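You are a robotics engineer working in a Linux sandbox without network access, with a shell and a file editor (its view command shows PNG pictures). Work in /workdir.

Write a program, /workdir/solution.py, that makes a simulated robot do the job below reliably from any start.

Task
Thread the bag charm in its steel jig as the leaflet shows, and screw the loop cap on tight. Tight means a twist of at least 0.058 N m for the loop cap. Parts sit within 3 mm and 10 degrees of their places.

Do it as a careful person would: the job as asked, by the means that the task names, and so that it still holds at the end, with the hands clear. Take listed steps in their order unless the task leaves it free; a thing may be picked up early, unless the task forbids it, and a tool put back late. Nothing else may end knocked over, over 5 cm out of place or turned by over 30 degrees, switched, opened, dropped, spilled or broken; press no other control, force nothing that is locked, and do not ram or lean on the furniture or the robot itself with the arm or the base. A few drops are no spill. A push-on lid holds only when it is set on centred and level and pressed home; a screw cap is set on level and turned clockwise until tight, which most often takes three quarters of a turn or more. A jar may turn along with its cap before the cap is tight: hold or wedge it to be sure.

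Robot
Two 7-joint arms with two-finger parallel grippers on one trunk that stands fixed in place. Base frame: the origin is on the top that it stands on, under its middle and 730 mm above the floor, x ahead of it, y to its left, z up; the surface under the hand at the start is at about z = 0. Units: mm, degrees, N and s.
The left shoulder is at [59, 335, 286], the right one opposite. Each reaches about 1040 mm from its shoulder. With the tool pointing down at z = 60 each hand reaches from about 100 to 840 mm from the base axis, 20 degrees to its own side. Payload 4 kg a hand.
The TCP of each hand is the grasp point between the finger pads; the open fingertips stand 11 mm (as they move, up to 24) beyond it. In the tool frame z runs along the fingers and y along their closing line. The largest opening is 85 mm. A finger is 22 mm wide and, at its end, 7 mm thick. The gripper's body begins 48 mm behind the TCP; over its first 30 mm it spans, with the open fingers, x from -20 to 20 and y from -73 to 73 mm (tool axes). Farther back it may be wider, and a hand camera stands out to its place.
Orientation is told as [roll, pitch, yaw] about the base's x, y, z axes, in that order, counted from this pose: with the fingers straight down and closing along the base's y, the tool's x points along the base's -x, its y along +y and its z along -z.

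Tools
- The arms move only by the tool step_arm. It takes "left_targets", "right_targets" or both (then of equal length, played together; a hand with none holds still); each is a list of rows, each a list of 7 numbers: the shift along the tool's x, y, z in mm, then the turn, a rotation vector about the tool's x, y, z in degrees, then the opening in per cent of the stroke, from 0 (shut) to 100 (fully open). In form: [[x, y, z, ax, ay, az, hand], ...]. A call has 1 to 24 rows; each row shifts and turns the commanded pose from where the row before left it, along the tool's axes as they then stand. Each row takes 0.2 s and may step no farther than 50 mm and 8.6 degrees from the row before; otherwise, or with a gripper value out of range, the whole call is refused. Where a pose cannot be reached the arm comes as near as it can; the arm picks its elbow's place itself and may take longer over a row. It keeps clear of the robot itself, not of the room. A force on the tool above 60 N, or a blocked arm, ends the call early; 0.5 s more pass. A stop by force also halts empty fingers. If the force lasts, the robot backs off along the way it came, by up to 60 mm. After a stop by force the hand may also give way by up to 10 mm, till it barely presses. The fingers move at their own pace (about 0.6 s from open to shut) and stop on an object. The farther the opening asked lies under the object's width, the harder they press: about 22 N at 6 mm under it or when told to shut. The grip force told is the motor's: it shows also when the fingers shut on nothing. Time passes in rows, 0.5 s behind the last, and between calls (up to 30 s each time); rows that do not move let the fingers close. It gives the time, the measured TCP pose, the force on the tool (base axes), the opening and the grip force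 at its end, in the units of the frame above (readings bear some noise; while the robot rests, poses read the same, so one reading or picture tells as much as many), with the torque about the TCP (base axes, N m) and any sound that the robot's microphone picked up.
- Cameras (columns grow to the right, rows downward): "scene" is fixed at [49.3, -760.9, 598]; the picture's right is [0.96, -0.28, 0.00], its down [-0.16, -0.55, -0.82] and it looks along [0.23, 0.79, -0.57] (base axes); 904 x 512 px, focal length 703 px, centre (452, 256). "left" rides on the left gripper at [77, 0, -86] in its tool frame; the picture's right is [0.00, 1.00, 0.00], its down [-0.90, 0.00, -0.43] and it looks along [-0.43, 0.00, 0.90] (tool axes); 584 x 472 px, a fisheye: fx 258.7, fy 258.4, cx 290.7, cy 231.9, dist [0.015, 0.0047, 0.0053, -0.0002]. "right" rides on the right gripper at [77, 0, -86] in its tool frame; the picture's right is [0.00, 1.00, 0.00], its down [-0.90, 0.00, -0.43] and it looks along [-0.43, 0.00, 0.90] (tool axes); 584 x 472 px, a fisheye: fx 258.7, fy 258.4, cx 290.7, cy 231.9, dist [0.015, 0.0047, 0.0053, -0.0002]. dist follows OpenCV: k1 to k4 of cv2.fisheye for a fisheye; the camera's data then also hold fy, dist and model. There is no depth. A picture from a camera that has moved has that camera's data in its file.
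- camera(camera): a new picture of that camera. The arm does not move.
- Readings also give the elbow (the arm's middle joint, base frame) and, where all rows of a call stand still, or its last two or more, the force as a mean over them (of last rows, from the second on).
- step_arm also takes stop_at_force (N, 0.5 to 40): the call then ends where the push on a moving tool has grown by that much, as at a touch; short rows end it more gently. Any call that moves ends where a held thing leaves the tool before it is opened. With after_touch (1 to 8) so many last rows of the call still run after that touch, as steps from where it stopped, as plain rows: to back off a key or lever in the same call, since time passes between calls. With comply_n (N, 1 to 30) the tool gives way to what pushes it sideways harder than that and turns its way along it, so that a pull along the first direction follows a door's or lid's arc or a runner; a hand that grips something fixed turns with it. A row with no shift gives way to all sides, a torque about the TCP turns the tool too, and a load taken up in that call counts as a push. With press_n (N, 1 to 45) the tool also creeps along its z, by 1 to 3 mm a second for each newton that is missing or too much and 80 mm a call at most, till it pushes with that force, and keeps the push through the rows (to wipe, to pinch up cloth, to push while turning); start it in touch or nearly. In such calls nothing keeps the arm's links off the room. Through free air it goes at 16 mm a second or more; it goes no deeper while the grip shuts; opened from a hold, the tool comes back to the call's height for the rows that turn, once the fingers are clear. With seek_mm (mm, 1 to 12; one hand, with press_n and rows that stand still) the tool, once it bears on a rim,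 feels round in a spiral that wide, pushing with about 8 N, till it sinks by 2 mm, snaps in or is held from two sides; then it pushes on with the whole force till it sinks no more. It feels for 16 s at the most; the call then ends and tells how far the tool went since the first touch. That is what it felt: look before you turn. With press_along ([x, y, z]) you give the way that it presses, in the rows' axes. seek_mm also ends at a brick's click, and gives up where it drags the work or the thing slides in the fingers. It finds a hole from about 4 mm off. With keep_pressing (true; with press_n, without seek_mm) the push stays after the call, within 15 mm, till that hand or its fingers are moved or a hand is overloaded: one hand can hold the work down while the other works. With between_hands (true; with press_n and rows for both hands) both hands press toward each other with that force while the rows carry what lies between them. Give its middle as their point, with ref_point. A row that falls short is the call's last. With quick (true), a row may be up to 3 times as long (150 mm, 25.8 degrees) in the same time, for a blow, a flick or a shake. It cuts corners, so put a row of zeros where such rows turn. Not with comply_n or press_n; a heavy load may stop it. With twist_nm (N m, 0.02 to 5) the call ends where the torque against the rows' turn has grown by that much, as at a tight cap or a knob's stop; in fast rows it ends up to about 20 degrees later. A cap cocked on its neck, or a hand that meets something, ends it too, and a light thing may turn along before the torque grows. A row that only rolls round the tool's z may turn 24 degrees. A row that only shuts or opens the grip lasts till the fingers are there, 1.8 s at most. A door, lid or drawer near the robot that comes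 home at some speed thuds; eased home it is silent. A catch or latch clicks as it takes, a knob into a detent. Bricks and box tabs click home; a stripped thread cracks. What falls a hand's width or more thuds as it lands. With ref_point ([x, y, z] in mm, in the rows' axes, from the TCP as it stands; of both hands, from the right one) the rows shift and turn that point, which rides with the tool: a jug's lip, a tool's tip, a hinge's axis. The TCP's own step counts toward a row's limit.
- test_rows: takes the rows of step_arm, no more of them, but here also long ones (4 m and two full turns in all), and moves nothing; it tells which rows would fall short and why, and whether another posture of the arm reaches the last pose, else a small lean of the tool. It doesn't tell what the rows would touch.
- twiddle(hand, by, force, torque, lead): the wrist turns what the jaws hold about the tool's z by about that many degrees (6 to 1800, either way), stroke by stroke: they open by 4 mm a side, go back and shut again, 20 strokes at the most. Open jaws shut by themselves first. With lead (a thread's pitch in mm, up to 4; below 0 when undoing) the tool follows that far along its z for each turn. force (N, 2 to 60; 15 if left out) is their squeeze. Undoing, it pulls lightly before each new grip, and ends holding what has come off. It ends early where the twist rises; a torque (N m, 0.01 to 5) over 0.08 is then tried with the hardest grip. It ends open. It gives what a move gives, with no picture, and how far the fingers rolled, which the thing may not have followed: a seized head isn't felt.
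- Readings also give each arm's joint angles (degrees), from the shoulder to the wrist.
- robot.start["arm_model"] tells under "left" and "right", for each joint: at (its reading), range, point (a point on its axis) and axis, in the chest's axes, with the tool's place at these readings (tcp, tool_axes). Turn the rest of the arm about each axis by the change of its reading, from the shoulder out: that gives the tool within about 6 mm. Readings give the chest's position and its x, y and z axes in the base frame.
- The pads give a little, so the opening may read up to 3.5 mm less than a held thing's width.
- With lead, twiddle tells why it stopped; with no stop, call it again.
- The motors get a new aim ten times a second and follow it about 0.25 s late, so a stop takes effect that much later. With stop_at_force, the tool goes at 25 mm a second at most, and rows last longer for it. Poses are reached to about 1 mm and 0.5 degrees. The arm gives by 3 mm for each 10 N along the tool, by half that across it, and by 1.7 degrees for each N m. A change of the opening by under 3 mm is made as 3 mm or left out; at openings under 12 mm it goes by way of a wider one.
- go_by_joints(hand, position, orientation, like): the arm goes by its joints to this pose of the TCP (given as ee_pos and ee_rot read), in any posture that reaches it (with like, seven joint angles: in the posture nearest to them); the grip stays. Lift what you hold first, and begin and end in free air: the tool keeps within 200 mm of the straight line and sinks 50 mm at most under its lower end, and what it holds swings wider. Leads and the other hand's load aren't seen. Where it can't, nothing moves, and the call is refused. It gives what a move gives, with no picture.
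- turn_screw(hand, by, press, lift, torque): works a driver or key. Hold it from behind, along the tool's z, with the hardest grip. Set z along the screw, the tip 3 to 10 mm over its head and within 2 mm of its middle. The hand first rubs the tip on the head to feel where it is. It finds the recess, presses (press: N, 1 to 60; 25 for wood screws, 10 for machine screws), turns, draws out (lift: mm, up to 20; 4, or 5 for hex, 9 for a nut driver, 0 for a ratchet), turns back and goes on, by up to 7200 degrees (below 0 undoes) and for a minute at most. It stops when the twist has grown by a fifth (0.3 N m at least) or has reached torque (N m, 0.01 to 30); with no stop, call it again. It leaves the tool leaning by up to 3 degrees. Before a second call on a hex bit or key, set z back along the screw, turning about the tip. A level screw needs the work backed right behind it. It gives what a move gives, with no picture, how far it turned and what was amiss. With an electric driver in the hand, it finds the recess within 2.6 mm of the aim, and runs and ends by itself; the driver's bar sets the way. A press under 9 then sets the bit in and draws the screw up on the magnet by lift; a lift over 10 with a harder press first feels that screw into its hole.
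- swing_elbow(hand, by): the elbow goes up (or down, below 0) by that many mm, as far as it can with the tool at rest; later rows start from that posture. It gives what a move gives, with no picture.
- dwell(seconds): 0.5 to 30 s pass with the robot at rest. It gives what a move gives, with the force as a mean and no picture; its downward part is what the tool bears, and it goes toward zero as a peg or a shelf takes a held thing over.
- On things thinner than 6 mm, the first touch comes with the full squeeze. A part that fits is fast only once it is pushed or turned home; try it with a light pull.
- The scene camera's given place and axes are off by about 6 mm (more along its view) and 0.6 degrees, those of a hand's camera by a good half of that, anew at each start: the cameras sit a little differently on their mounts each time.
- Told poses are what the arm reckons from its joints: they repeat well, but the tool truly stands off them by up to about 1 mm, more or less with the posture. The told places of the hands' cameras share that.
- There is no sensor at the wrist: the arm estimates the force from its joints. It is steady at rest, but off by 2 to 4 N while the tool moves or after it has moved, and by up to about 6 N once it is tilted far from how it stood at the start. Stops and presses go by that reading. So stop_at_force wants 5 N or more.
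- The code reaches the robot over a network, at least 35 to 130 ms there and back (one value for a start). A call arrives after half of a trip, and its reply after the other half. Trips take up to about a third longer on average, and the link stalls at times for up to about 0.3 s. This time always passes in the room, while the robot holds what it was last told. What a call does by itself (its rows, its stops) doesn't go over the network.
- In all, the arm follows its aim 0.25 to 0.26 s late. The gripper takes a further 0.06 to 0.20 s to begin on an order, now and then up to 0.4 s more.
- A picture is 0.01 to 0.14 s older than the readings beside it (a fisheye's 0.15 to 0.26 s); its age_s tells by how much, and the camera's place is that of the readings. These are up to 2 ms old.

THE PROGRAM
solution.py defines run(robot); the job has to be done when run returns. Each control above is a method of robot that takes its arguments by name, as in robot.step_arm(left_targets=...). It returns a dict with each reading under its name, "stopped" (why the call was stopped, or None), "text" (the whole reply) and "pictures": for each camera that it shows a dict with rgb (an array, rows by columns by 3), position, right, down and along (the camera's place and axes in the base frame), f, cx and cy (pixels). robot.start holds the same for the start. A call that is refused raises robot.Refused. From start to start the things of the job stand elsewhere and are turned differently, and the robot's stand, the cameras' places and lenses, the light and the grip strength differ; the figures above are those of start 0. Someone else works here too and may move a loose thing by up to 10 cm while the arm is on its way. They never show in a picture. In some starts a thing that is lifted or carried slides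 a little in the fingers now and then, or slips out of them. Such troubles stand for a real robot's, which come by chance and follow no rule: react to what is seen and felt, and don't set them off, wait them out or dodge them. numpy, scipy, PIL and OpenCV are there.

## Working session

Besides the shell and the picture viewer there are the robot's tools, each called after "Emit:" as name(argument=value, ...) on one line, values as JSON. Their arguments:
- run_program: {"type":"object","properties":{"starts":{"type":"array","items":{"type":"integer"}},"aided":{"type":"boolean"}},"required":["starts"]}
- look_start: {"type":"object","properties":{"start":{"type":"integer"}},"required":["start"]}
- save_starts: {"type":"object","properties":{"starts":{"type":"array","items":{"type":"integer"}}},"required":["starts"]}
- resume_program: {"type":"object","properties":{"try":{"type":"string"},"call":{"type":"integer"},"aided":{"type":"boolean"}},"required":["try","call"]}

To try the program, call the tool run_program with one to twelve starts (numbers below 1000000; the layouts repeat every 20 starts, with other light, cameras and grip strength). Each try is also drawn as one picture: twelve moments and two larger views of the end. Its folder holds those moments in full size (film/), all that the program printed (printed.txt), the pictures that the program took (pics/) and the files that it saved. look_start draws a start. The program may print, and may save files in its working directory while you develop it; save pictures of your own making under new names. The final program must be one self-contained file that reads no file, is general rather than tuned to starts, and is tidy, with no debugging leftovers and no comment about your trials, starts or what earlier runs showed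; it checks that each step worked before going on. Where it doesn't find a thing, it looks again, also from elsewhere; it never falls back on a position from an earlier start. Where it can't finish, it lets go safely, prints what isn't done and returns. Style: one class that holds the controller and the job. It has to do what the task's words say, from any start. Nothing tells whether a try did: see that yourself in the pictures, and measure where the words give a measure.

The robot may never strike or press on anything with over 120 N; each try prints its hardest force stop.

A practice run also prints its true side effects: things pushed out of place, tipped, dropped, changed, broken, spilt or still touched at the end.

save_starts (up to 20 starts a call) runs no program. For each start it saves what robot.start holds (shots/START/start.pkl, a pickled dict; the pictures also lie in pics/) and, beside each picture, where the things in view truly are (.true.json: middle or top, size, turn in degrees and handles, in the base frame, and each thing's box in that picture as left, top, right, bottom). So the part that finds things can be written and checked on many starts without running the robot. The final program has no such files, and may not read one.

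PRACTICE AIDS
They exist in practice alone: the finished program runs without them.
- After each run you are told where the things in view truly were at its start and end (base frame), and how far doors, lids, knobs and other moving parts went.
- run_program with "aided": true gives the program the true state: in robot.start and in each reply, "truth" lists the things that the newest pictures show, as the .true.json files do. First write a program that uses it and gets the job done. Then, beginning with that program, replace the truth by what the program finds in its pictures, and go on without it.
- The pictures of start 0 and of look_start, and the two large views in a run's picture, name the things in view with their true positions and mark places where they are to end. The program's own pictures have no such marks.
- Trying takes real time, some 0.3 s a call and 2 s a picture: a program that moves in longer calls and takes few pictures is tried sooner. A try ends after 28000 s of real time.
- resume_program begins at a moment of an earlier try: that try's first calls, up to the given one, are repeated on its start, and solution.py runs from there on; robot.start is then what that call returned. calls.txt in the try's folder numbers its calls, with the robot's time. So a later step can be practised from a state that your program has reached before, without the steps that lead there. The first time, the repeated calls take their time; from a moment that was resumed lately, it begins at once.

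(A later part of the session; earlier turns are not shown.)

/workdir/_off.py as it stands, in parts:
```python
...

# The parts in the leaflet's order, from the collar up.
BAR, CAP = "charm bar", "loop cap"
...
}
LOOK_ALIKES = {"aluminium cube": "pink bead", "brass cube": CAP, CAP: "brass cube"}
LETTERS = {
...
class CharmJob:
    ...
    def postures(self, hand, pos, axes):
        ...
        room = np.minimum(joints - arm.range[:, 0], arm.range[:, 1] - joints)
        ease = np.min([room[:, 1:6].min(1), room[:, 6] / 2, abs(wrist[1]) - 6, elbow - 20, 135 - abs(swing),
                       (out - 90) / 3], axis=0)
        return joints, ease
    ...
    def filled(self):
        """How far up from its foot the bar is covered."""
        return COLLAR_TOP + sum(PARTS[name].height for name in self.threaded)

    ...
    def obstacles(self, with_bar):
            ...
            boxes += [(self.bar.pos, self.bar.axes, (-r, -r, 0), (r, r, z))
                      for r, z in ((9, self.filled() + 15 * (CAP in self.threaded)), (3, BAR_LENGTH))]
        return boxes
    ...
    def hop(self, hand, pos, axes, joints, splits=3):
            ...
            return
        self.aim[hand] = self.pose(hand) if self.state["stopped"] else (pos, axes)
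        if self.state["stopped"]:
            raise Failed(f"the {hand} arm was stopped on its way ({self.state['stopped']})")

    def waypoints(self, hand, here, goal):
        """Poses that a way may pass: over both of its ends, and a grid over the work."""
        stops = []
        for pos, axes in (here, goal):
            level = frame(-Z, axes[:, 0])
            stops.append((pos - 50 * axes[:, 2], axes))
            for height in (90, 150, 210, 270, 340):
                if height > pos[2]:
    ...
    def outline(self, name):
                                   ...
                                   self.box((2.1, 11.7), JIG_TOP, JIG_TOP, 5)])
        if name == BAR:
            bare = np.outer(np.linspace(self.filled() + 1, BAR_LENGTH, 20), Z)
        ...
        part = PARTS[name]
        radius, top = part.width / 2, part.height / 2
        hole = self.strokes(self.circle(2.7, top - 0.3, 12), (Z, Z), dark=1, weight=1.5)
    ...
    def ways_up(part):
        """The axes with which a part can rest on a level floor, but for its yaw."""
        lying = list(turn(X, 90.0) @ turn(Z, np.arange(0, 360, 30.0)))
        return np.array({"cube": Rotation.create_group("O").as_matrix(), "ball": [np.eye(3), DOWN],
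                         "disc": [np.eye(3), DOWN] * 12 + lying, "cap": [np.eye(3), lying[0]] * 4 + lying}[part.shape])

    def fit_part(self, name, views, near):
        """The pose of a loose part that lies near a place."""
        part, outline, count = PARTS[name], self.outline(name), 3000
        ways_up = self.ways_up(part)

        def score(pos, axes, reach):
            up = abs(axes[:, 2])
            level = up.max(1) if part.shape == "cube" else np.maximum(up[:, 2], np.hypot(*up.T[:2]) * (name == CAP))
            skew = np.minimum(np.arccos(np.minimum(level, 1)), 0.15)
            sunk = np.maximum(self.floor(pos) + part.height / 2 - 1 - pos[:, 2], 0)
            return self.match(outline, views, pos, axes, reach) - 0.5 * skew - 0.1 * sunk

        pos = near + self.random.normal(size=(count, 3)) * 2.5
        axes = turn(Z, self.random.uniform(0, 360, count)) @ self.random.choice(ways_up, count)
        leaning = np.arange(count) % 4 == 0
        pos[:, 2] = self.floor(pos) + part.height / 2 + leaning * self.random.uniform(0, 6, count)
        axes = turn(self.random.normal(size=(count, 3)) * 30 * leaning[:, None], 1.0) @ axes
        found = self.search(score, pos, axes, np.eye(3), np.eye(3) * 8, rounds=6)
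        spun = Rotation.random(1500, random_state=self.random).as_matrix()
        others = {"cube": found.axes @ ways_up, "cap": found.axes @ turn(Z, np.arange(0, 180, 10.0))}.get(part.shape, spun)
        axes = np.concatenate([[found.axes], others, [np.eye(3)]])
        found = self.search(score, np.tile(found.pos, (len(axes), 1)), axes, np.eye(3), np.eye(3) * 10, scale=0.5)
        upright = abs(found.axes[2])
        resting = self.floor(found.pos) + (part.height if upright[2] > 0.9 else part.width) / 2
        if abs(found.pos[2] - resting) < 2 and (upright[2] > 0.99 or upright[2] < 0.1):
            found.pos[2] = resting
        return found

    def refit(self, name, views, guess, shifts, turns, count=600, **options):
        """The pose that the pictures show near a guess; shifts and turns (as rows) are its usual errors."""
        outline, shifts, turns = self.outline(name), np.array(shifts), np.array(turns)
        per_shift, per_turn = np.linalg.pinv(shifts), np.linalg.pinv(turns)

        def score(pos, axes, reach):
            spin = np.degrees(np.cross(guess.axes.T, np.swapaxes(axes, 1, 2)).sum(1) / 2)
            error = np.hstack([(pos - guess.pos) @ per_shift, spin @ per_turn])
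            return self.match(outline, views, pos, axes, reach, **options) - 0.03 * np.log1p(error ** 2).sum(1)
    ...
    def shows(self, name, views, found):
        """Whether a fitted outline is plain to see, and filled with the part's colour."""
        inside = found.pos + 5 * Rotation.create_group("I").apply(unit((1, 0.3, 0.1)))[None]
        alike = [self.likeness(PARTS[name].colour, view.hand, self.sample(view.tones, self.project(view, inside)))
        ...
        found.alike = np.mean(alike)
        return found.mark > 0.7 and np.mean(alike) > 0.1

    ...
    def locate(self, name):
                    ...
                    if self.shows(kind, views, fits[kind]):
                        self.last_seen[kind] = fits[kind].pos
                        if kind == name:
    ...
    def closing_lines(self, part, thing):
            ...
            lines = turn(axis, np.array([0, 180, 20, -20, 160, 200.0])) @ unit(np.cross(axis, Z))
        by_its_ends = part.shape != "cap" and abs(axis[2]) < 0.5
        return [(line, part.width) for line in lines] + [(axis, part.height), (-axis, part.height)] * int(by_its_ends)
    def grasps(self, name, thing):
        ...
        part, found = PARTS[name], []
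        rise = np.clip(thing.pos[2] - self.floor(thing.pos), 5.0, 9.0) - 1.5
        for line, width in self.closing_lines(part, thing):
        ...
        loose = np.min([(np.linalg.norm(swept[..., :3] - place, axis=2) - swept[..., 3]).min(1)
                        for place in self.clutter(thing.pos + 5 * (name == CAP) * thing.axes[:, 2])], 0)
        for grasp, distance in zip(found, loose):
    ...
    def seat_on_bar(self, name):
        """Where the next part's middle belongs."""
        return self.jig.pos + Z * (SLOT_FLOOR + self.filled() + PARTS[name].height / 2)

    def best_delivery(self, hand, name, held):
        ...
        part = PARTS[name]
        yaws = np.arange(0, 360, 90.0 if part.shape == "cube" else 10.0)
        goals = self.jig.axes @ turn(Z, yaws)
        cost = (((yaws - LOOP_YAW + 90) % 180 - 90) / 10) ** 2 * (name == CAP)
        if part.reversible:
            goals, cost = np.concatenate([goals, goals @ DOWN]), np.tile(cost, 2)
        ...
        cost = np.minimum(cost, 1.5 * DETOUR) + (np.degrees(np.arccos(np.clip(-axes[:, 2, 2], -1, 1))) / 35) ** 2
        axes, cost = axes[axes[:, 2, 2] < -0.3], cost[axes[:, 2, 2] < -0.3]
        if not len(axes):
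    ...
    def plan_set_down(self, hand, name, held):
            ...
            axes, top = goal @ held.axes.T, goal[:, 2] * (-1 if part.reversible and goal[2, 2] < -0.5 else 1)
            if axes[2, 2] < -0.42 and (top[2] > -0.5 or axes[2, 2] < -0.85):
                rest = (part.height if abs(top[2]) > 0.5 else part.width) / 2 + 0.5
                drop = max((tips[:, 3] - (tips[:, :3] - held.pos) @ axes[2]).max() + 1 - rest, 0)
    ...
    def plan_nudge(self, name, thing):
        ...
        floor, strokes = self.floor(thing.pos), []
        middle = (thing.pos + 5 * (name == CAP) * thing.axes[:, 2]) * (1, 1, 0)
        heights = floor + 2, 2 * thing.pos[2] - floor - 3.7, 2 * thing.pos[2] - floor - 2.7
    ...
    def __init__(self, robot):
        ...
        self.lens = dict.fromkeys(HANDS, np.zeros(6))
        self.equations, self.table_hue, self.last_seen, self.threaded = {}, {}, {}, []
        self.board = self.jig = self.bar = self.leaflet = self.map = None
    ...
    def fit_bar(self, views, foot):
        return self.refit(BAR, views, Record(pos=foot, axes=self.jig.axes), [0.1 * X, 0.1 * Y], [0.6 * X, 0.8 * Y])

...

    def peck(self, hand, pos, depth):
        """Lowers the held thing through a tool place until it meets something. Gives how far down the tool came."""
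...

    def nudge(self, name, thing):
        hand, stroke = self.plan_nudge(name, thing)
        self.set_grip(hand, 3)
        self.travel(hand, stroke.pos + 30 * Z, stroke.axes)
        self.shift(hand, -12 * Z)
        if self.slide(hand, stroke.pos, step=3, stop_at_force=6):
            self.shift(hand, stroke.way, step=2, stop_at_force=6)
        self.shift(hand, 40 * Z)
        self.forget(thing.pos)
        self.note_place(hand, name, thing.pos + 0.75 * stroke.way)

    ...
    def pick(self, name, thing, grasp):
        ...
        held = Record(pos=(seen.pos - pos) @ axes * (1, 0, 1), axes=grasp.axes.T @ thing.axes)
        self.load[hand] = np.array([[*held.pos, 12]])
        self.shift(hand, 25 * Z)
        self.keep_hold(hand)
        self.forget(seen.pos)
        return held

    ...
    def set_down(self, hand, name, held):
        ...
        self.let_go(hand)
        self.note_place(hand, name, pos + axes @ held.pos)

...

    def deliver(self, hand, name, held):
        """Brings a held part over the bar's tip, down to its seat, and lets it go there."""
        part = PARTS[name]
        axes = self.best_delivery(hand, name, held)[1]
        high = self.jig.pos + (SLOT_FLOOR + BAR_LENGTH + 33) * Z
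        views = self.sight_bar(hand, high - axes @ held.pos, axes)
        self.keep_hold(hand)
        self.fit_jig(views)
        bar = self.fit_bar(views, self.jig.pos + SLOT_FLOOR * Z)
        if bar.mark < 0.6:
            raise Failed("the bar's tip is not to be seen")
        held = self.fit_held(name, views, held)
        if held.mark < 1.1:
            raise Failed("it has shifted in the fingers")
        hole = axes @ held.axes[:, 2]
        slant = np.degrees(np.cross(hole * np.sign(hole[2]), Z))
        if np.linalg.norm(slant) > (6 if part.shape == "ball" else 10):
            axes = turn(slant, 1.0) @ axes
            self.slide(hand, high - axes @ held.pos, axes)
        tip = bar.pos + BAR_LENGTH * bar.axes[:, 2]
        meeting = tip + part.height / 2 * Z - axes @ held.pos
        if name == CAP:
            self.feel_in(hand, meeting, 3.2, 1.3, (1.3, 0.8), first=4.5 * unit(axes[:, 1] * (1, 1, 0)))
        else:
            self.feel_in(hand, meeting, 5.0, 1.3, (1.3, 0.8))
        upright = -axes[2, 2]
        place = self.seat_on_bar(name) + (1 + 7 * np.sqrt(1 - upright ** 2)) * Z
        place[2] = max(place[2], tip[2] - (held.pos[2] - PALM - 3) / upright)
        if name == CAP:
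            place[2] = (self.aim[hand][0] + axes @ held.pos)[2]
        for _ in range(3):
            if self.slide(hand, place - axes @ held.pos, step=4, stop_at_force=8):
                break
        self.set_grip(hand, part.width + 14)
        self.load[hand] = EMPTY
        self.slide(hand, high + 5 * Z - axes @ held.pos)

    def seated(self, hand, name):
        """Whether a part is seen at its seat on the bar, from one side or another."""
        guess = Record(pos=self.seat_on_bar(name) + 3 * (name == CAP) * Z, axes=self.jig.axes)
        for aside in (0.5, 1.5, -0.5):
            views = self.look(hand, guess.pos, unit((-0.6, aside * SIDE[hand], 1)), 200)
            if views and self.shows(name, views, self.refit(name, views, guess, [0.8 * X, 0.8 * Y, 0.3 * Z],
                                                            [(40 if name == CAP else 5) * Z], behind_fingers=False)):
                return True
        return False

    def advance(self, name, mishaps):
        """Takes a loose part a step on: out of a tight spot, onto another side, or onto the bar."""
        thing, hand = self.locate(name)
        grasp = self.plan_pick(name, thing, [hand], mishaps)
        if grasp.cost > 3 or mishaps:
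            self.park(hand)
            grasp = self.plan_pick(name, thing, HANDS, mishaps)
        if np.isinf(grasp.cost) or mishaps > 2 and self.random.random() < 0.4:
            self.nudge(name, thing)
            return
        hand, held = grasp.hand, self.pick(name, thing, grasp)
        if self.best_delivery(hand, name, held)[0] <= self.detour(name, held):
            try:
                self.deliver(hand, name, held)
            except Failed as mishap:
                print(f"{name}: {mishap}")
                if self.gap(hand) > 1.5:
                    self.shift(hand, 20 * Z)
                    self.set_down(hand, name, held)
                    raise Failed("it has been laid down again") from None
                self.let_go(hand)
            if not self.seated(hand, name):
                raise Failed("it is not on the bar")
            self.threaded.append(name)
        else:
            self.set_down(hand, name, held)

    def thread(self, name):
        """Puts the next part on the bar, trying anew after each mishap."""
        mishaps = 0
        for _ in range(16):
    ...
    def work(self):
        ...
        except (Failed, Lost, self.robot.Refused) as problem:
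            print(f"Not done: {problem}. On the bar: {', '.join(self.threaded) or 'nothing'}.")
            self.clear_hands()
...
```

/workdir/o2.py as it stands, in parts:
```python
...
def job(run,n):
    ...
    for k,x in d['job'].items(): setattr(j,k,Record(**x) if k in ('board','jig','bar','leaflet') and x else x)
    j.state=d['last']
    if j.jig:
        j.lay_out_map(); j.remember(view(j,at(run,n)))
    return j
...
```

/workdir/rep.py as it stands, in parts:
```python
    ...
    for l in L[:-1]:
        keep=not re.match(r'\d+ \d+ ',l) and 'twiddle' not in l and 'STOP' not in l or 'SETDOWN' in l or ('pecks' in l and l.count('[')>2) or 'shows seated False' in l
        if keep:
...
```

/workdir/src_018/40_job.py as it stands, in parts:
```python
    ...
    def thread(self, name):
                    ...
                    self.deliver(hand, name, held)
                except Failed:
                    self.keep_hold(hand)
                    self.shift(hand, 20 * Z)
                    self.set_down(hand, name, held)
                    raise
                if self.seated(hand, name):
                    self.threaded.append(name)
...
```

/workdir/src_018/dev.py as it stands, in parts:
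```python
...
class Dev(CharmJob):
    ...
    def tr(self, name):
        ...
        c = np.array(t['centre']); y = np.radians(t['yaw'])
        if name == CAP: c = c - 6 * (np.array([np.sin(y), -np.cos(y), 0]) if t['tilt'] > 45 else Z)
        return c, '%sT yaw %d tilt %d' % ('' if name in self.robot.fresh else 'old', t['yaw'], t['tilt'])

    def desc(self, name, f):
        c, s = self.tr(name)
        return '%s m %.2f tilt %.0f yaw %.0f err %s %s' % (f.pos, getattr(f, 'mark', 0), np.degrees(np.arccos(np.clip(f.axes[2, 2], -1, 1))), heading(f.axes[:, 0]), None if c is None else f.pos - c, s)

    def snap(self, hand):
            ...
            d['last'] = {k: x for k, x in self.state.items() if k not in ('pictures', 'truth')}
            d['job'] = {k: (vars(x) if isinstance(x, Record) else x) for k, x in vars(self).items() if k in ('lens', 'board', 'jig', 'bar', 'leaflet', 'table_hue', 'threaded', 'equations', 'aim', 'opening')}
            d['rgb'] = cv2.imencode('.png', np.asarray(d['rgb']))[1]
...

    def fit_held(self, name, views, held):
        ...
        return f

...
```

View /workdir/v.png

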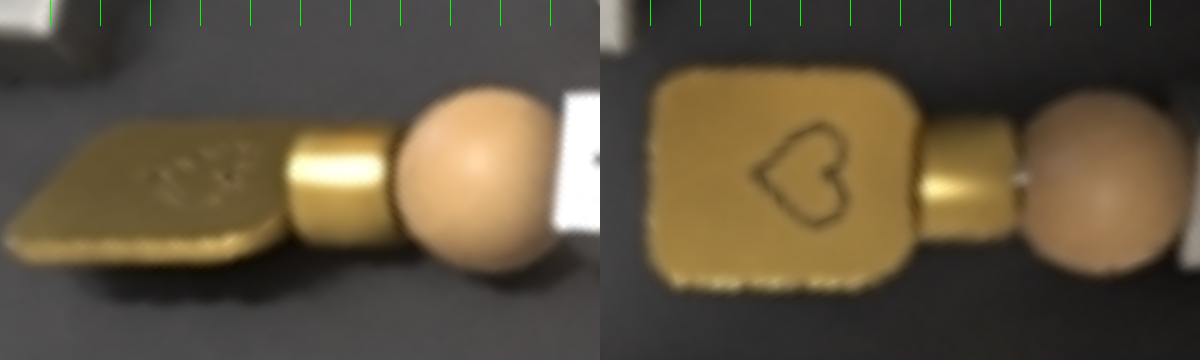

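```bash
cd /workdir && sed -i "s/if '==' in l/if re.match(r'\\\\d+ \\\\d+ ==',l)/" stat.py.txt && python3 stat.py.txt 019; python3 - <<'E'
from ed import *
between(H,'# The parts in the leaflet','LOOK_ALIKES','''# The parts in the leaflet's order. A part's frame has z along the bar; its bulk lies that far up from its middle.
BAR, CAP = "charm bar", "loop cap"
Part = namedtuple("Part", "shape colour width height bulk reversible letter", defaults=[0.0, False, None])
PARTS = {
    BAR: Part("bar", "brass", 3.2, BAR_LENGTH, bulk=-48.0),
    "wooden bead": Part("ball", "wood", 18.0, 16.0, reversible=True),
    "aluminium cube": Part("cube", "aluminium", 14.0, 14.0, letter="Y"),
    "copper cube": Part("cube", "copper", 14.0, 14.0, reversible=True, letter="O"),
    "brass cube": Part("cube", "brass", 14.0, 14.0, letter="J"),
    "pink bead": Part("disc", "pink", 20.0, 10.0, reversible=True),
    "teal bead": Part("ball", "teal", 17.0, 15.0, reversible=True),
    CAP: Part("cap", "brass", 14.0, 14.0, bulk=3.0),
}
''')
# motion
sub(M,'135 - abs(swing),\n                       (out - 90) / 3]','(out - 90) / 3,\n                       (135 - abs(swing)) / 2]')
sub(M,'for name in self.threaded)','for name in self.done if name != BAR)')
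sub(M,'(CAP in self.threaded)','(CAP in self.done)')
sub(M,'''        self.aim[hand] = self.pose(hand) if self.state["stopped"] else (pos, axes)
        if self.state["stopped"]:
            raise Failed(f"the {hand} arm was''','''        self.trail[hand] = [self.aim[hand], *self.trail[hand][:11]]
        self.aim[hand] = self.pose(hand) if self.state["stopped"] else (pos, axes)
        if self.state["stopped"]:
            raise Failed(f"the {hand} arm was''')
sub(M,'''        """Poses that a way may pass: over both of its ends, and a grid over the work."""
        stops = []
''','''        """Poses that a way may pass: the last ones taken, those over both of its ends, and a grid over the work."""
        stops = list(self.trail[hand])
''')
sub(M,'''            stops.append((pos - 50 * axes[:, 2], axes))
''','''            stops += [(pos - 50 * axes[:, 2], axes), (pos + (90, 0, 50), axes)]
''')
# fit
between(F,'        if name == BAR:','        radius, top =','''        if name == "rod":
            bare = np.outer(np.linspace(self.filled() + 1, BAR_LENGTH, 20), Z)
            below = self.rim(6, COLLAR_TOP, Z)
            if self.done[1:]:
                below = self.outline(self.done[-1])
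                below[:, 2] += self.filled() - PARTS[self.done[-1]].height / 2
                below[:, 3:6] /= 4
            return np.concatenate([self.tube(bare, 1.6), self.rim(1.6, BAR_LENGTH, Z), below])
        if name == BAR:
            side = np.array([(0, 0, 0), (0, 4, 0), (0, 8, 0), (0, 11, 3), (0, 11, 9), (0, 11, 15), (0, 11, 21), (0, 7, 25)])
            rows = np.concatenate([self.outline("rod"), self.strokes(side), self.strokes(side * (1, -1, 1)),
                                   self.tube(np.outer((27, 31, 35), Z), 6)])
            rows[:, 2] -= BAR_LENGTH / 2
            return rows
        part = PARTS[name]
''')
between(F,'        lying = list(turn(X','    def refit','''        lying = list(turn(X, 90.0) @ turn(Z, np.arange(0, 360, 30.0)))
        return np.array({"cube": Rotation.create_group("O").as_matrix(), "ball": [np.eye(3), DOWN], "bar": lying[3::6],
                         "disc": [np.eye(3), DOWN] * 12 + lying, "cap": [np.eye(3), lying[0]] * 4 + lying}[part.shape])

    @staticmethod
    def bulk(name, thing):
        return thing.pos + PARTS[name].bulk * thing.axes[..., 2]

    def fit_part(self, name, views, near):
        """The pose of a loose part whose bulk lies near a place."""
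        part, outline, count = PARTS[name], self.outline(name), 12000 if name == BAR else 3000
        ways_up, lowest = self.ways_up(part), min(part.width, part.height) / 2

        def score(pos, axes, reach):
            up = abs(axes[:, 2])
            level = {"cube": up.max(1), "ball": up[:, 2], "disc": up[:, 2]}.get(
                part.shape, np.maximum(up[:, 2], np.hypot(up[:, 0], up[:, 1])))
            skew = np.minimum(np.arccos(np.minimum(level, 1)), 0.15) * (name != BAR)
            sunk = np.maximum(self.floor(pos) + lowest - 1 - pos[:, 2], 0)
            return self.match(outline, views, pos, axes, reach) - 0.5 * skew - 0.1 * sunk

        pos = near + self.random.normal(size=(count, 3)) * 2.5
        axes = turn(Z, self.random.uniform(0, 360, count)) @ self.random.choice(ways_up, count)
        leaning = np.arange(count) % 4 == 0
        pos[:, 2] = self.floor(pos) + max(lowest, 5) + leaning * self.random.uniform(0, 6, count)
        swing = 120 / max(part.width, part.height)
        axes = turn(self.random.normal(size=(count, 3)) * (10 + 2.5 * swing) * leaning[:, None], 1.0) @ axes
        found = self.search(score, pos - part.bulk * axes[:, :, 2], axes, np.eye(3), np.eye(3) * (1 + swing), rounds=6)
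        others = {"cube": found.axes @ ways_up}.get(part.shape, found.axes @ turn(Z, np.arange(0, 180, 10.0)))
        if part.shape in ("ball", "disc"):
            others = Rotation.random(1500, random_state=self.random).as_matrix()
        axes = np.concatenate([[found.axes], others, [np.eye(3)]])
        turns = found.axes.T * [[1 + swing], [1 + swing], [10]]
        found = self.search(score, np.tile(found.pos, (len(axes), 1)), axes, np.eye(3), turns, scale=0.5)
        upright = abs(found.axes[2, 2])
        resting = self.floor(found.pos) + (part.height if upright > 0.9 else part.width) / 2
        if abs(found.pos[2] - resting) < 2 and (upright > 0.99 or upright < 0.1) and name != BAR:
            found.pos[2] = resting
        return found

''')
# find
sub(D,'inside = found.pos + 5 *','inside = self.bulk(name, found) + 5 *')
sub(D,'return found.mark > 0.7 and','return found.mark > 0.85 and')
sub(D,'self.last_seen[kind] = fits[kind].pos','self.last_seen[kind] = self.bulk(kind, fits[kind])')
# plan
sub(P,'by_its_ends = part.shape != "cap" and','by_its_ends = part.shape not in ("cap", "bar") and')
sub(P,'np.clip(thing.pos[2] - self.floor(thing.pos), 5.0, 9.0) - 1.5','min(thing.pos[2] - self.floor(thing.pos), 9.0) - 1.5')
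sub(P,'self.clutter(thing.pos + 5 * (name == CAP) * thing.axes[:, 2])','self.clutter(self.bulk(name, thing))')
sub(P,'(thing.pos + 5 * (name == CAP) * thing.axes[:, 2]) * (1, 1, 0)','self.bulk(name, thing) * (1, 1, 0)')
sub(P,'SLOT_FLOOR + self.filled() + PARTS','SLOT_FLOOR + self.filled() * (name != BAR) + PARTS')
sub(P,'''        yaws = np.arange(0, 360, 90.0 if part.shape == "cube" else 10.0)
        goals = self.jig.axes @ turn(Z, yaws)
        cost = (((yaws - LOOP_YAW + 90) % 180 - 90) / 10) ** 2 * (name == CAP)
''','''        yaws = np.arange(0, 360, {"cube": 90.0, "bar": 180.0}.get(part.shape, 10.0))
        goals = self.jig.axes @ turn(Z, yaws)
        cost = {CAP: (((yaws - LOOP_YAW + 90) % 180 - 90) / 10) ** 2, BAR: yaws / 45}.get(name, 0 * yaws)
''')
sub(P,'''        axes, cost = axes[axes[:, 2, 2] < -0.3]''','''        cost += 4 * np.maximum(0.7 - axes[:, 2] @ unit(LENS - held.pos), 0)
        axes, cost = axes[axes[:, 2, 2] < -0.3]''')
sub(P,'''            if axes[2, 2] < -0.42 and''','''            if axes[2, 2] < -0.42 and''')
sub(P,'''rest = (part.height if abs(top[2]) > 0.5 else part.width) / 2 + 0.5''','''rest = (part.height if abs(top[2]) > 0.5 else max(part.width, 12)) / 2 + 0.5''')
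# job
sub(J,'self.equations, self.table_hue, self.last_seen, self.threaded = {}, {}, {}, []','self.trail = dict.fromkeys(HANDS, ())\n        self.equations, self.table_hue, self.last_seen, self.done = {}, {}, {}, []')
sub(J,'self.refit(BAR, views, Record(pos=foot','self.refit("rod", views, Record(pos=foot')
between(J,'    def peck','    def nudge','''    def peck(self, hand, pos):
        """Lowers the held thing through a tool place until it meets something. Gives where the tool came to."""
        self.slide(hand, np.array([*pos[:2], self.aim[hand][0][2]]), step=5)
        self.slide(hand, pos - 11 * Z, step=1, stop_at_force=6)
        self.keep_hold(hand)
        return self.pose(hand)[0]

    def feel_in(self, hand, name, held, pos):
        """Lowers a held part onto its mate, which it should meet with the tool at a place, and tries round about
        until it sinks in. The camera cannot tell how far along its line of sight the part sits in the fingers, but
        the height of a miss does. The cap sinks in so little that its first try is therefore meant to miss."""
        axes = self.aim[hand][1]
        play, depth = (0.8 if name == BAR else 1.3), 7.0
        level, sight = frame(Z, np.cross(axes[:, 1], Z)), axes @ unit(LENS - self.bulk(name, held))
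        offsets = play / 3 * np.stack(np.meshgrid(*[np.arange(-12, 13)] * 2, 0), -1)[:, :, 0]
        chance = (1 + (((offsets @ level)[..., :2] / (1.2, 0.9)) ** 2).sum(-1)) ** -2
        lag, clear = np.zeros(3), pos[2] + 5
        self.slide(hand, pos + 11 * Z)
        for count in range(12):
            offset = offsets.reshape(-1, 3)[ndimage.gaussian_filter(chance, 1.7, mode="constant").argmax()]
            reached = self.peck(hand, pos + (4.5 * level[:, 1] if name == CAP and not count else offset) - lag)
            early = reached[2] - pos[2]
            if early < -depth:
                return
            if abs(early) > 2:
                pos, chance = pos + early * np.array([*sight[:2] / max(sight[2], 0.7), 1]), np.sqrt(chance)
            depth = 3.2 if name == CAP else depth
            lag = (lag + reached - self.aim[hand][0]) * (0.5, 0.5, 0)
            chance *= 1 - 0.95 * np.exp(-(np.linalg.norm((offsets + pos - reached)[..., :2], axis=-1) / play) ** 4)
            self.slide(hand, np.array([*self.aim[hand][0][:2], max(clear, pos[2] + 5)]), step=5)
        raise Failed("it does not go in")

    def take_up(self, hand, name, held, height):
        """Lifts the part that the fingers have shut on."""
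        along = np.linspace(-1, 1, 5) * max(PARTS[name].height / 2 - 10, 0)
        self.load[hand] = np.column_stack([held.pos + np.outer(along, held.axes[:, 2]), [12] * 5])
        self.shift(hand, height * Z, step=8)
        self.keep_hold(hand)

    def draw_bar(self):
        """Takes the bar from its holder by the tip. Gives the hand and the bar's pose in the tool."""
        foot, grip = self.on_board(HOLDER_AT + BOARD[2] * Z), (BAR_LENGTH - 6) * Z
        places = [base + grip + lift * Z for base in (foot, self.jig.pos + SLOT_FLOOR * Z) for lift in (0, 50)]
        hand, axes = min(product(HANDS, self.board.axes @ turn(Z, np.array([90.0, -90.0])) @ DOWN),
                         key=lambda way: self.rate_poses(way[0], places, [way[1]] * 4, 30, with_bar=False).sum())
        self.park(self.other(hand))
        self.set_grip(hand, 40)
        self.bar = bar = self.fit_bar(self.sight_bar(hand, places[1], axes), foot)
        if bar.mark < 0.7:
            self.bar = None
            raise Failed("it is not in its holder")
        if not self.slide(hand, foot + bar.axes @ grip * (0, 1, 1), stop_at_force=8):
            raise Failed("something is in the way of the fingers")
        self.set_grip(hand, 0)
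        self.keep_hold(hand)
        plumb = frame(bar.axes[:, 2] * (0, 1, 1), self.board.axes[:, 0])
        held = Record(pos=(bar.pos + BAR_LENGTH / 2 * plumb[:, 2] - self.pose(hand)[0]) @ axes * (1, 0, 1),
                      axes=axes.T @ plumb)
        self.take_up(hand, BAR, held, 45)
        self.bar = None
        return hand, held

''')
sub(J,'''        self.load[hand] = np.array([[*held.pos, 12]])
        self.shift(hand, 25 * Z)
        self.keep_hold(hand)
        self.forget(seen.pos)
''','''        self.take_up(hand, name, held, 25)
        self.forget(self.bulk(name, seen))
''')
sub(J,'''        self.forget(thing.pos)
        self.note_place(hand, name, thing.pos + 0.75 * stroke.way)''','''        self.forget(self.bulk(name, thing))
        self.note_place(hand, name, self.bulk(name, thing) + 0.7 * stroke.way)''')
between(J,'    def fit_held','    def set_down','''    def fit_held(self, name, views, held):
        """How a part sits in the fingers, as far as pictures from that hand tell."""
        pos, axes = views[0].tool
        views = [Record(**{**vars(views[0]), "tones": view.tones}) for view in views]
        across = axes @ unit(np.cross(Y, LENS - self.bulk(name, held)))
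        turns = {"ball": axes.T * 4, "bar": [axes[:, 1]]}.get(PARTS[name].shape, [2.5 * axes[:, 1]])
        found = self.refit(name, views, Record(pos=pos + axes @ held.pos, axes=axes @ held.axes), [1.3 * across], turns,
                           behind_fingers=name == BAR)
        return Record(pos=(found.pos - pos) @ axes, axes=axes.T @ found.axes, mark=found.mark)

''')
sub(J,'self.note_place(hand, name, pos + axes @ held.pos)','self.note_place(hand, name, pos + axes @ self.bulk(name, held))')
between(J,'    def deliver','    def seated','''    def deliver(self, hand, name, held):
        """Brings a held part over the bar's tip, or the bar over the slot, down to its seat, and lets it go there."""
        part = PARTS[name]
        axes = self.best_delivery(hand, name, held)[1]
        foot = self.jig.pos + SLOT_FLOOR * Z
        high = foot + ((JIG_TOP - SLOT_FLOOR if name == BAR else BAR_LENGTH) + part.height / 2 + 25) * Z
        views = self.sight_bar(hand, high - axes @ held.pos, axes)
        self.keep_hold(hand)
        self.fit_jig(views)
        foot, mate = self.jig.pos + SLOT_FLOOR * Z, self.jig.pos + JIG_TOP * Z
        if name != BAR:
            bar = self.fit_bar(views, foot)
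            if bar.mark < 0.6:
                raise Failed("the bar's tip is not to be seen")
            mate = bar.pos + BAR_LENGTH * bar.axes[:, 2]
        held = self.fit_held(name, views, held)
        if held.mark < 1.1:
            raise Failed("it has shifted in the fingers")
        hole = axes @ held.axes[:, 2]
        slant = np.degrees(np.cross(hole * np.sign(hole[2]), Z))
        if np.linalg.norm(slant) > {"ball": 6, "bar": 1.5}.get(part.shape, 10):
            axes = turn(slant, 1.0) @ axes
            self.slide(hand, high - axes @ held.pos, axes)
        lead = axes @ held.axes[:, 2] if name == BAR else Z
        self.feel_in(hand, name, held, mate + part.height / 2 * lead - axes @ held.pos)
        upright = -axes[2, 2]
        place = self.seat_on_bar(name) + (1 + 7 * np.sqrt(1 - upright ** 2)) * Z
        place[2] = max(place[2], mate[2] - (held.pos[2] - PALM - 3) / upright)
        place[2] = min(place[2] + 99 * (name == CAP), (self.aim[hand][0] + axes @ held.pos)[2])
        for _ in range(3):
            if self.slide(hand, place - axes @ held.pos, step=4, stop_at_force=8):
                break
        self.set_grip(hand, max(part.width + 14, 28))
        self.load[hand] = EMPTY
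        self.slide(hand, np.array([*self.aim[hand][0][:2], SLOT_FLOOR + BAR_LENGTH + 38 + 20 * upright]))

''')
between(J,'    def seated','    def thread','''    def seated(self, hand, name):
        """Whether a part is seen at its seat, from one side or another."""
        guess = Record(pos=self.seat_on_bar(name) + 3 * (name == CAP) * Z, axes=self.jig.axes)
        turns = {BAR: [X, Y], CAP: [40 * Z]}.get(name, [5 * Z])
        for aside in (0.5, 1.5, -0.5):
            views = self.look(hand, guess.pos, unit((-0.6, aside * SIDE[hand], 1)), 200)
            if views and self.shows(name, views, self.refit(name, views, guess, [0.8 * X, 0.8 * Y, 0.3 * Z], turns,
                                                            behind_fingers=False)):
                return True
        return False

    def fetch(self, name, mishaps):
        """Takes up a loose part and gives the hand and the part's pose in the tool, or pushes it out of a tight spot."""
        thing, hand = self.locate(name)
        grasp = self.plan_pick(name, thing, [hand], mishaps)
        if grasp.cost > 3 or mishaps:
            self.park(hand)
            grasp = self.plan_pick(name, thing, HANDS, mishaps)
        if np.isinf(grasp.cost) or mishaps > 2 and self.random.random() < 0.4:
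            self.nudge(name, thing)
            return None, None
        return grasp.hand, self.pick(name, thing, grasp)

    def advance(self, name, mishaps):
        """Takes a part a step on: out of a tight spot, onto another side, or to its seat."""
        hand, held = self.draw_bar() if name == BAR and self.bar else self.fetch(name, mishaps)
        if not held:
            return
        if self.best_delivery(hand, name, held)[0] > self.detour(name, held):
            self.set_down(hand, name, held)
            return
        try:
            self.deliver(hand, name, held)
        except Failed as mishap:
            print(f"{name}: {mishap}")
            if self.gap(hand) > 1.5:
                self.shift(hand, 20 * Z)
                self.set_down(hand, name, held)
                raise Failed("it has been laid down again") from None
            self.let_go(hand)
        self.bar = Record(pos=self.jig.pos + SLOT_FLOOR * Z, axes=self.jig.axes)
        if not self.seated(hand, name):
            self.bar = None if name == BAR else self.bar
            raise Failed("it is not in its place")
        self.done.append(name)

''')
sub(J,'self.threaded','self.done',0)
sub(J,"On the bar: ","In place: ")
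sub('dev.py',"'threaded'","'done'")
sub('dev.py','''    def feel_in(self, hand, pos, *a):
        self.pecks = []; self.peck_at = pos
        try: super().feel_in(hand, pos, *a)''','''    def nudge(self, name, thing):
        super().nudge(name, thing); self.log('  NUDGE', thing.pos, self.tr(name))

    def feel_in(self, hand, name, held, pos):
        self.pecks = []; self.peck_at = pos
        try: return super().feel_in(hand, name, held, pos)''')
sub('dev.py',"        if name == CAP: c = c - 6 * (np.array([np.sin(y), -np.cos(y), 0]) if t['tilt'] > 45 else Z)\n","        if name == CAP and t['tilt'] < 45: c = c - 6 * Z\n")
sub('dev.py',"        c, s = self.tr(name)\n        return '%s m","        c, s = self.tr(name)\n        if name == CAP and c is not None and abs(f.axes[2, 2]) < 0.7: c = c - 6 * f.axes[:, 2]\n        return '%s m")
E
sed -i "s/'SETDOWN' in l/'SETDOWN' in l or 'NUDGE' in l/" rep.py
python3 - <<'E'
s=open('/workdir/o2.py').read()
s=s.replace("    j.state=d['last']\n","    j.state=d['last']\n    if 'threaded' in d['job']: j.done=[BAR]+j.threaded\n")
open('/workdir/o2.py','w').write(s)
E
sh mk.sh; sed -n 75,82p runs/019_start4/calls.txt; sed -n '/== wood/,+12p' runs/019_start4/log.txt | python3 sh.py 140
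```

```text
alumi | bar tip 0.81-1.58 | col 0.58-0.93 | fit 1.09-1.93 | held 1.36-2.12 | hover 1.18-2.23 | seatcol 0.85-1.00 | seated 1.08-1.48
bar | bar tip 1.04-1.56
brass | bar tip 1.22-1.74 | col 0.49-0.87 | false 0.78-1.26 | fit 1.81-2.22 | held 2.09-2.62 | hover 1.83-2.33 | seatcol 0.43-0.96 | seated 1.19-1.73
coppe | bar tip 1.04-1.39 | col 0.39-0.76 | fit 1.83-2.14 | held 2.01-2.59 | hover 1.75-2.34 | seatcol 0.75-0.89 | seated 1.16-1.62
loop | bar tip 1.27-2.10 | col 0.73-0.88 | false 1.28-1.79 | fit 1.65-2.50 | held 1.98-2.53 | hover 1.62-2.53
pink | bar tip 1.25-1.76 | col 0.46-0.84 | false 0.69-1.71 | fit 1.67-2.03 | held 1.75-2.32 | hover 1.57-1.89 | seatcol 0.87-0.96 | seated 1.28-1.52
teal | bar tip 1.24-1.62 | col 0.74-0.93 | fit 2.34-2.76 | held 2.28-2.64 | hover 2.11-2.53 | seatcol 0.76-0.86 | seated 1.51-1.76
woode | bar tip 1.18-1.61 | col 0.58-0.94 | fit 1.72-2.45 | held 2.14-2.50 | hover 1.70-2.32 | seatcol 0.34-0.97 | seated 1.32-1.72
75 184.1 s step_arm
76 185.1 s step_arm
77 186.3 s step_arm
78 189.8 s go_by_joints
79 190.8 s step_arm
80 192.2 s step_arm
81 194.0 s go_by_joints
82 198.3 s go_by_joints
58 147 == wooden bead
68 164 fit wooden bead [62, 65, 68] [237.7 173.1 9.1] m 1.77 tilt 109 yaw 7 err [0.7 -0.9 0.1] T yaw 36 tilt 68
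68 164 shows locate True col 0.94
68 164 plan 10.3 left seat [7.8 0 20.8] z [-0.7 -0.1 -0.7] gap 34.0 0.4s
69 173 plan 5.2 right seat [6.4 0 21.4] z [0.5 0.1 -0.9] gap 34.0 0.4s
73 181 hover [238.8 174.1 9.1] m 1.99 tilt 109 yaw 7 err [1.8 0.1 0.1] T yaw 36 tilt 68
 STOP 78 go_by_joints stopped (right hand): the held thing left the tool; the commanded pose is now the measured one
 HEARD 78 thud
wooden bead: the right arm was stopped on its way (stopped (right hand): the held thing left the tool; the commanded pose is now the measure
84 199 shows seated False col 0.08 [335.3 -6.4 65] m 0.43 tilt 0 yaw 1 err [-107.7 12.6 47] T yaw 130 tilt 145
87 213 shows seated False col 0.08 [335.8 -14.3 64.9] m 0.21 tilt 0 yaw -1 err [-107.2 4.7 46.9] T yaw 130 tilt 145
90 221 shows seated False col 0.06 [335.6 -6.3 64.9] m 0.44 tilt 0 yaw -2 err [-107.4 12.7 46.9] T yaw 130 tilt 145
wooden bead: it is not on the bar
```

```bash
cd /workdir && python3 - <<'E'
from ed import *
between(J,'            if views and self.shows(name, views, self.refit','        return False','''            if views:
                found = self.refit(name, views, guess, [0.8 * X, 0.8 * Y, 0.3 * Z], turns, behind_fingers=False)
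                if self.shows(name, views, found) and np.linalg.norm(found.pos - guess.pos) < guess.pos[2] / 22:
                    return True
''')
sub(J,'''            self.let_go(hand)
        self.bar = Record(''','''            if np.linalg.norm((self.pose(hand)[0] - self.jig.pos)[:2]) > 35:
                raise
            self.let_go(hand)
        self.bar = Record(''')
sub(J,'''        except Failed as mishap:
            print(f"{name}: {mishap}")
            if self.gap(hand) > 1.5:
                self.shift(hand, 20 * Z)
                self.set_down(hand, name, held)
                raise Failed("it has been laid down again") from None
''','''        except Failed:
            if self.gap(hand) > 1.5:
                self.shift(hand, 20 * Z)
                self.set_down(hand, name, held)
                raise
''')
E
cat > t_held2.py <<'E'
from o2 import *
E=[]
for hf in sorted(glob.glob('runs/01[89]_start*/h*.pkl')):
    run=hf.split('/')[1]; name,ns,held=pickle.load(open(hf,'rb'))
    j,vs=get(run,*ns); h=Record(**held); f=j.fit_held(name,vs,h)
    T=vs[1].T.get(name); p,A=vs[1].tool
    t=(np.array(T['centre'])-6*Z*(name==CAP)-p)@A if T else h.pos
    tn=Rotation.from_matrix(f.axes@h.axes.T).as_rotvec(degrees=True)
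    if np.linalg.norm(f.pos-h.pos)>0.9 or np.linalg.norm(t-h.pos)>2.2 or np.linalg.norm(tn)>6: print(run,name[:4],h.pos,f.pos,'T',t.round(1),tn.round(),T and T['tilt'],'%.2f'%f.mark)
E
python3 t_held2.py
```

```text
018_start1 loop [ 7.34  0.   20.23] [ 7.98  0.   20.65] T [ 7.6 -0.3 19.1] [-0.  8. -0.] 1 2.05
018_start10 wood [-0.14  0.   17.5 ] [-7.51 -0.   12.01] T [-14.2   0.3  22.4] [5. 1. 9.] 21 1.40
018_start10 alum [ 1.92  0.   19.31] [ 3.47 -0.   20.41] T [ 2.7 -0.8 23.3] [ 0. -0.  0.] 2 1.95
018_start10 loop [ 7.04  0.   19.95] [ 7.69 -0.   20.38] T [ 4.6 -0.6 24.4] [-0.  7.  0.] 3 2.06
018_start10 loop [ 7.07  0.   19.4 ] [ 7.75  0.   19.88] T [97.3 -3.5 88.8] [  0. -20.   0.] 175 1.83
018_start4 wood [ 7.01  0.   20.59] [ 6.62  0.   20.34] T [ 7.8 -0.3 18.5] [1. 0. 2.] 2 2.19
018_start6 wood [ 5.58  0.   18.6 ] [ 5.31  0.   18.42] T [ 5.7  0.1 18.8] [-1. -7. -1.] 10 1.95
019_start10 pink [-0.15 -0.   20.1 ] [-2.17 -0.   18.63] T [ 0.1 -0.6 15.5] [ 0. -0. -0.] 1 1.69
019_start10 teal [ 0.26  0.   17.7 ] [ 4.06 -0.   20.51] T [ 5.   0.8 18.8] [3. 1. 1.] 7 2.53
019_start11 loop [-6.76 -0.   19.64] [-7.45 -0.   19.07] T [-7.5 -0.1 19.6] [-0. -7.  0.] 0 2.34
019_start12 loop [ 8.84  0.   21.33] [ 9.39  0.   21.67] T [ 9.1  0.  20. ] [ 0. 10.  0.] 0 2.00
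019_start13 wood [-0.38  0.   17.3 ] [ 0.55  0.   18.  ] T [-0.1  0.9 17.8] [2. 1. 2.] 0 2.11
019_start13 pink [ 6.96  0.   15.82] [ 6.71 -0.   15.65] T [ 6.2 -1.3 17.5] [ 0. -1. -0.] 2 1.89
019_start3 alum [-7.28 -0.   19.87] [-6.57  0.   20.44] T [-7.7  0.2 20.3] [-0.  3. -0.] 0 1.86
019_start8 loop [-7.25 -0.   19.48] [-7.17 -0.   19.55] T [-6.5 -0.2 19.5] [ 0. -8.  0.] 1 2.22
```

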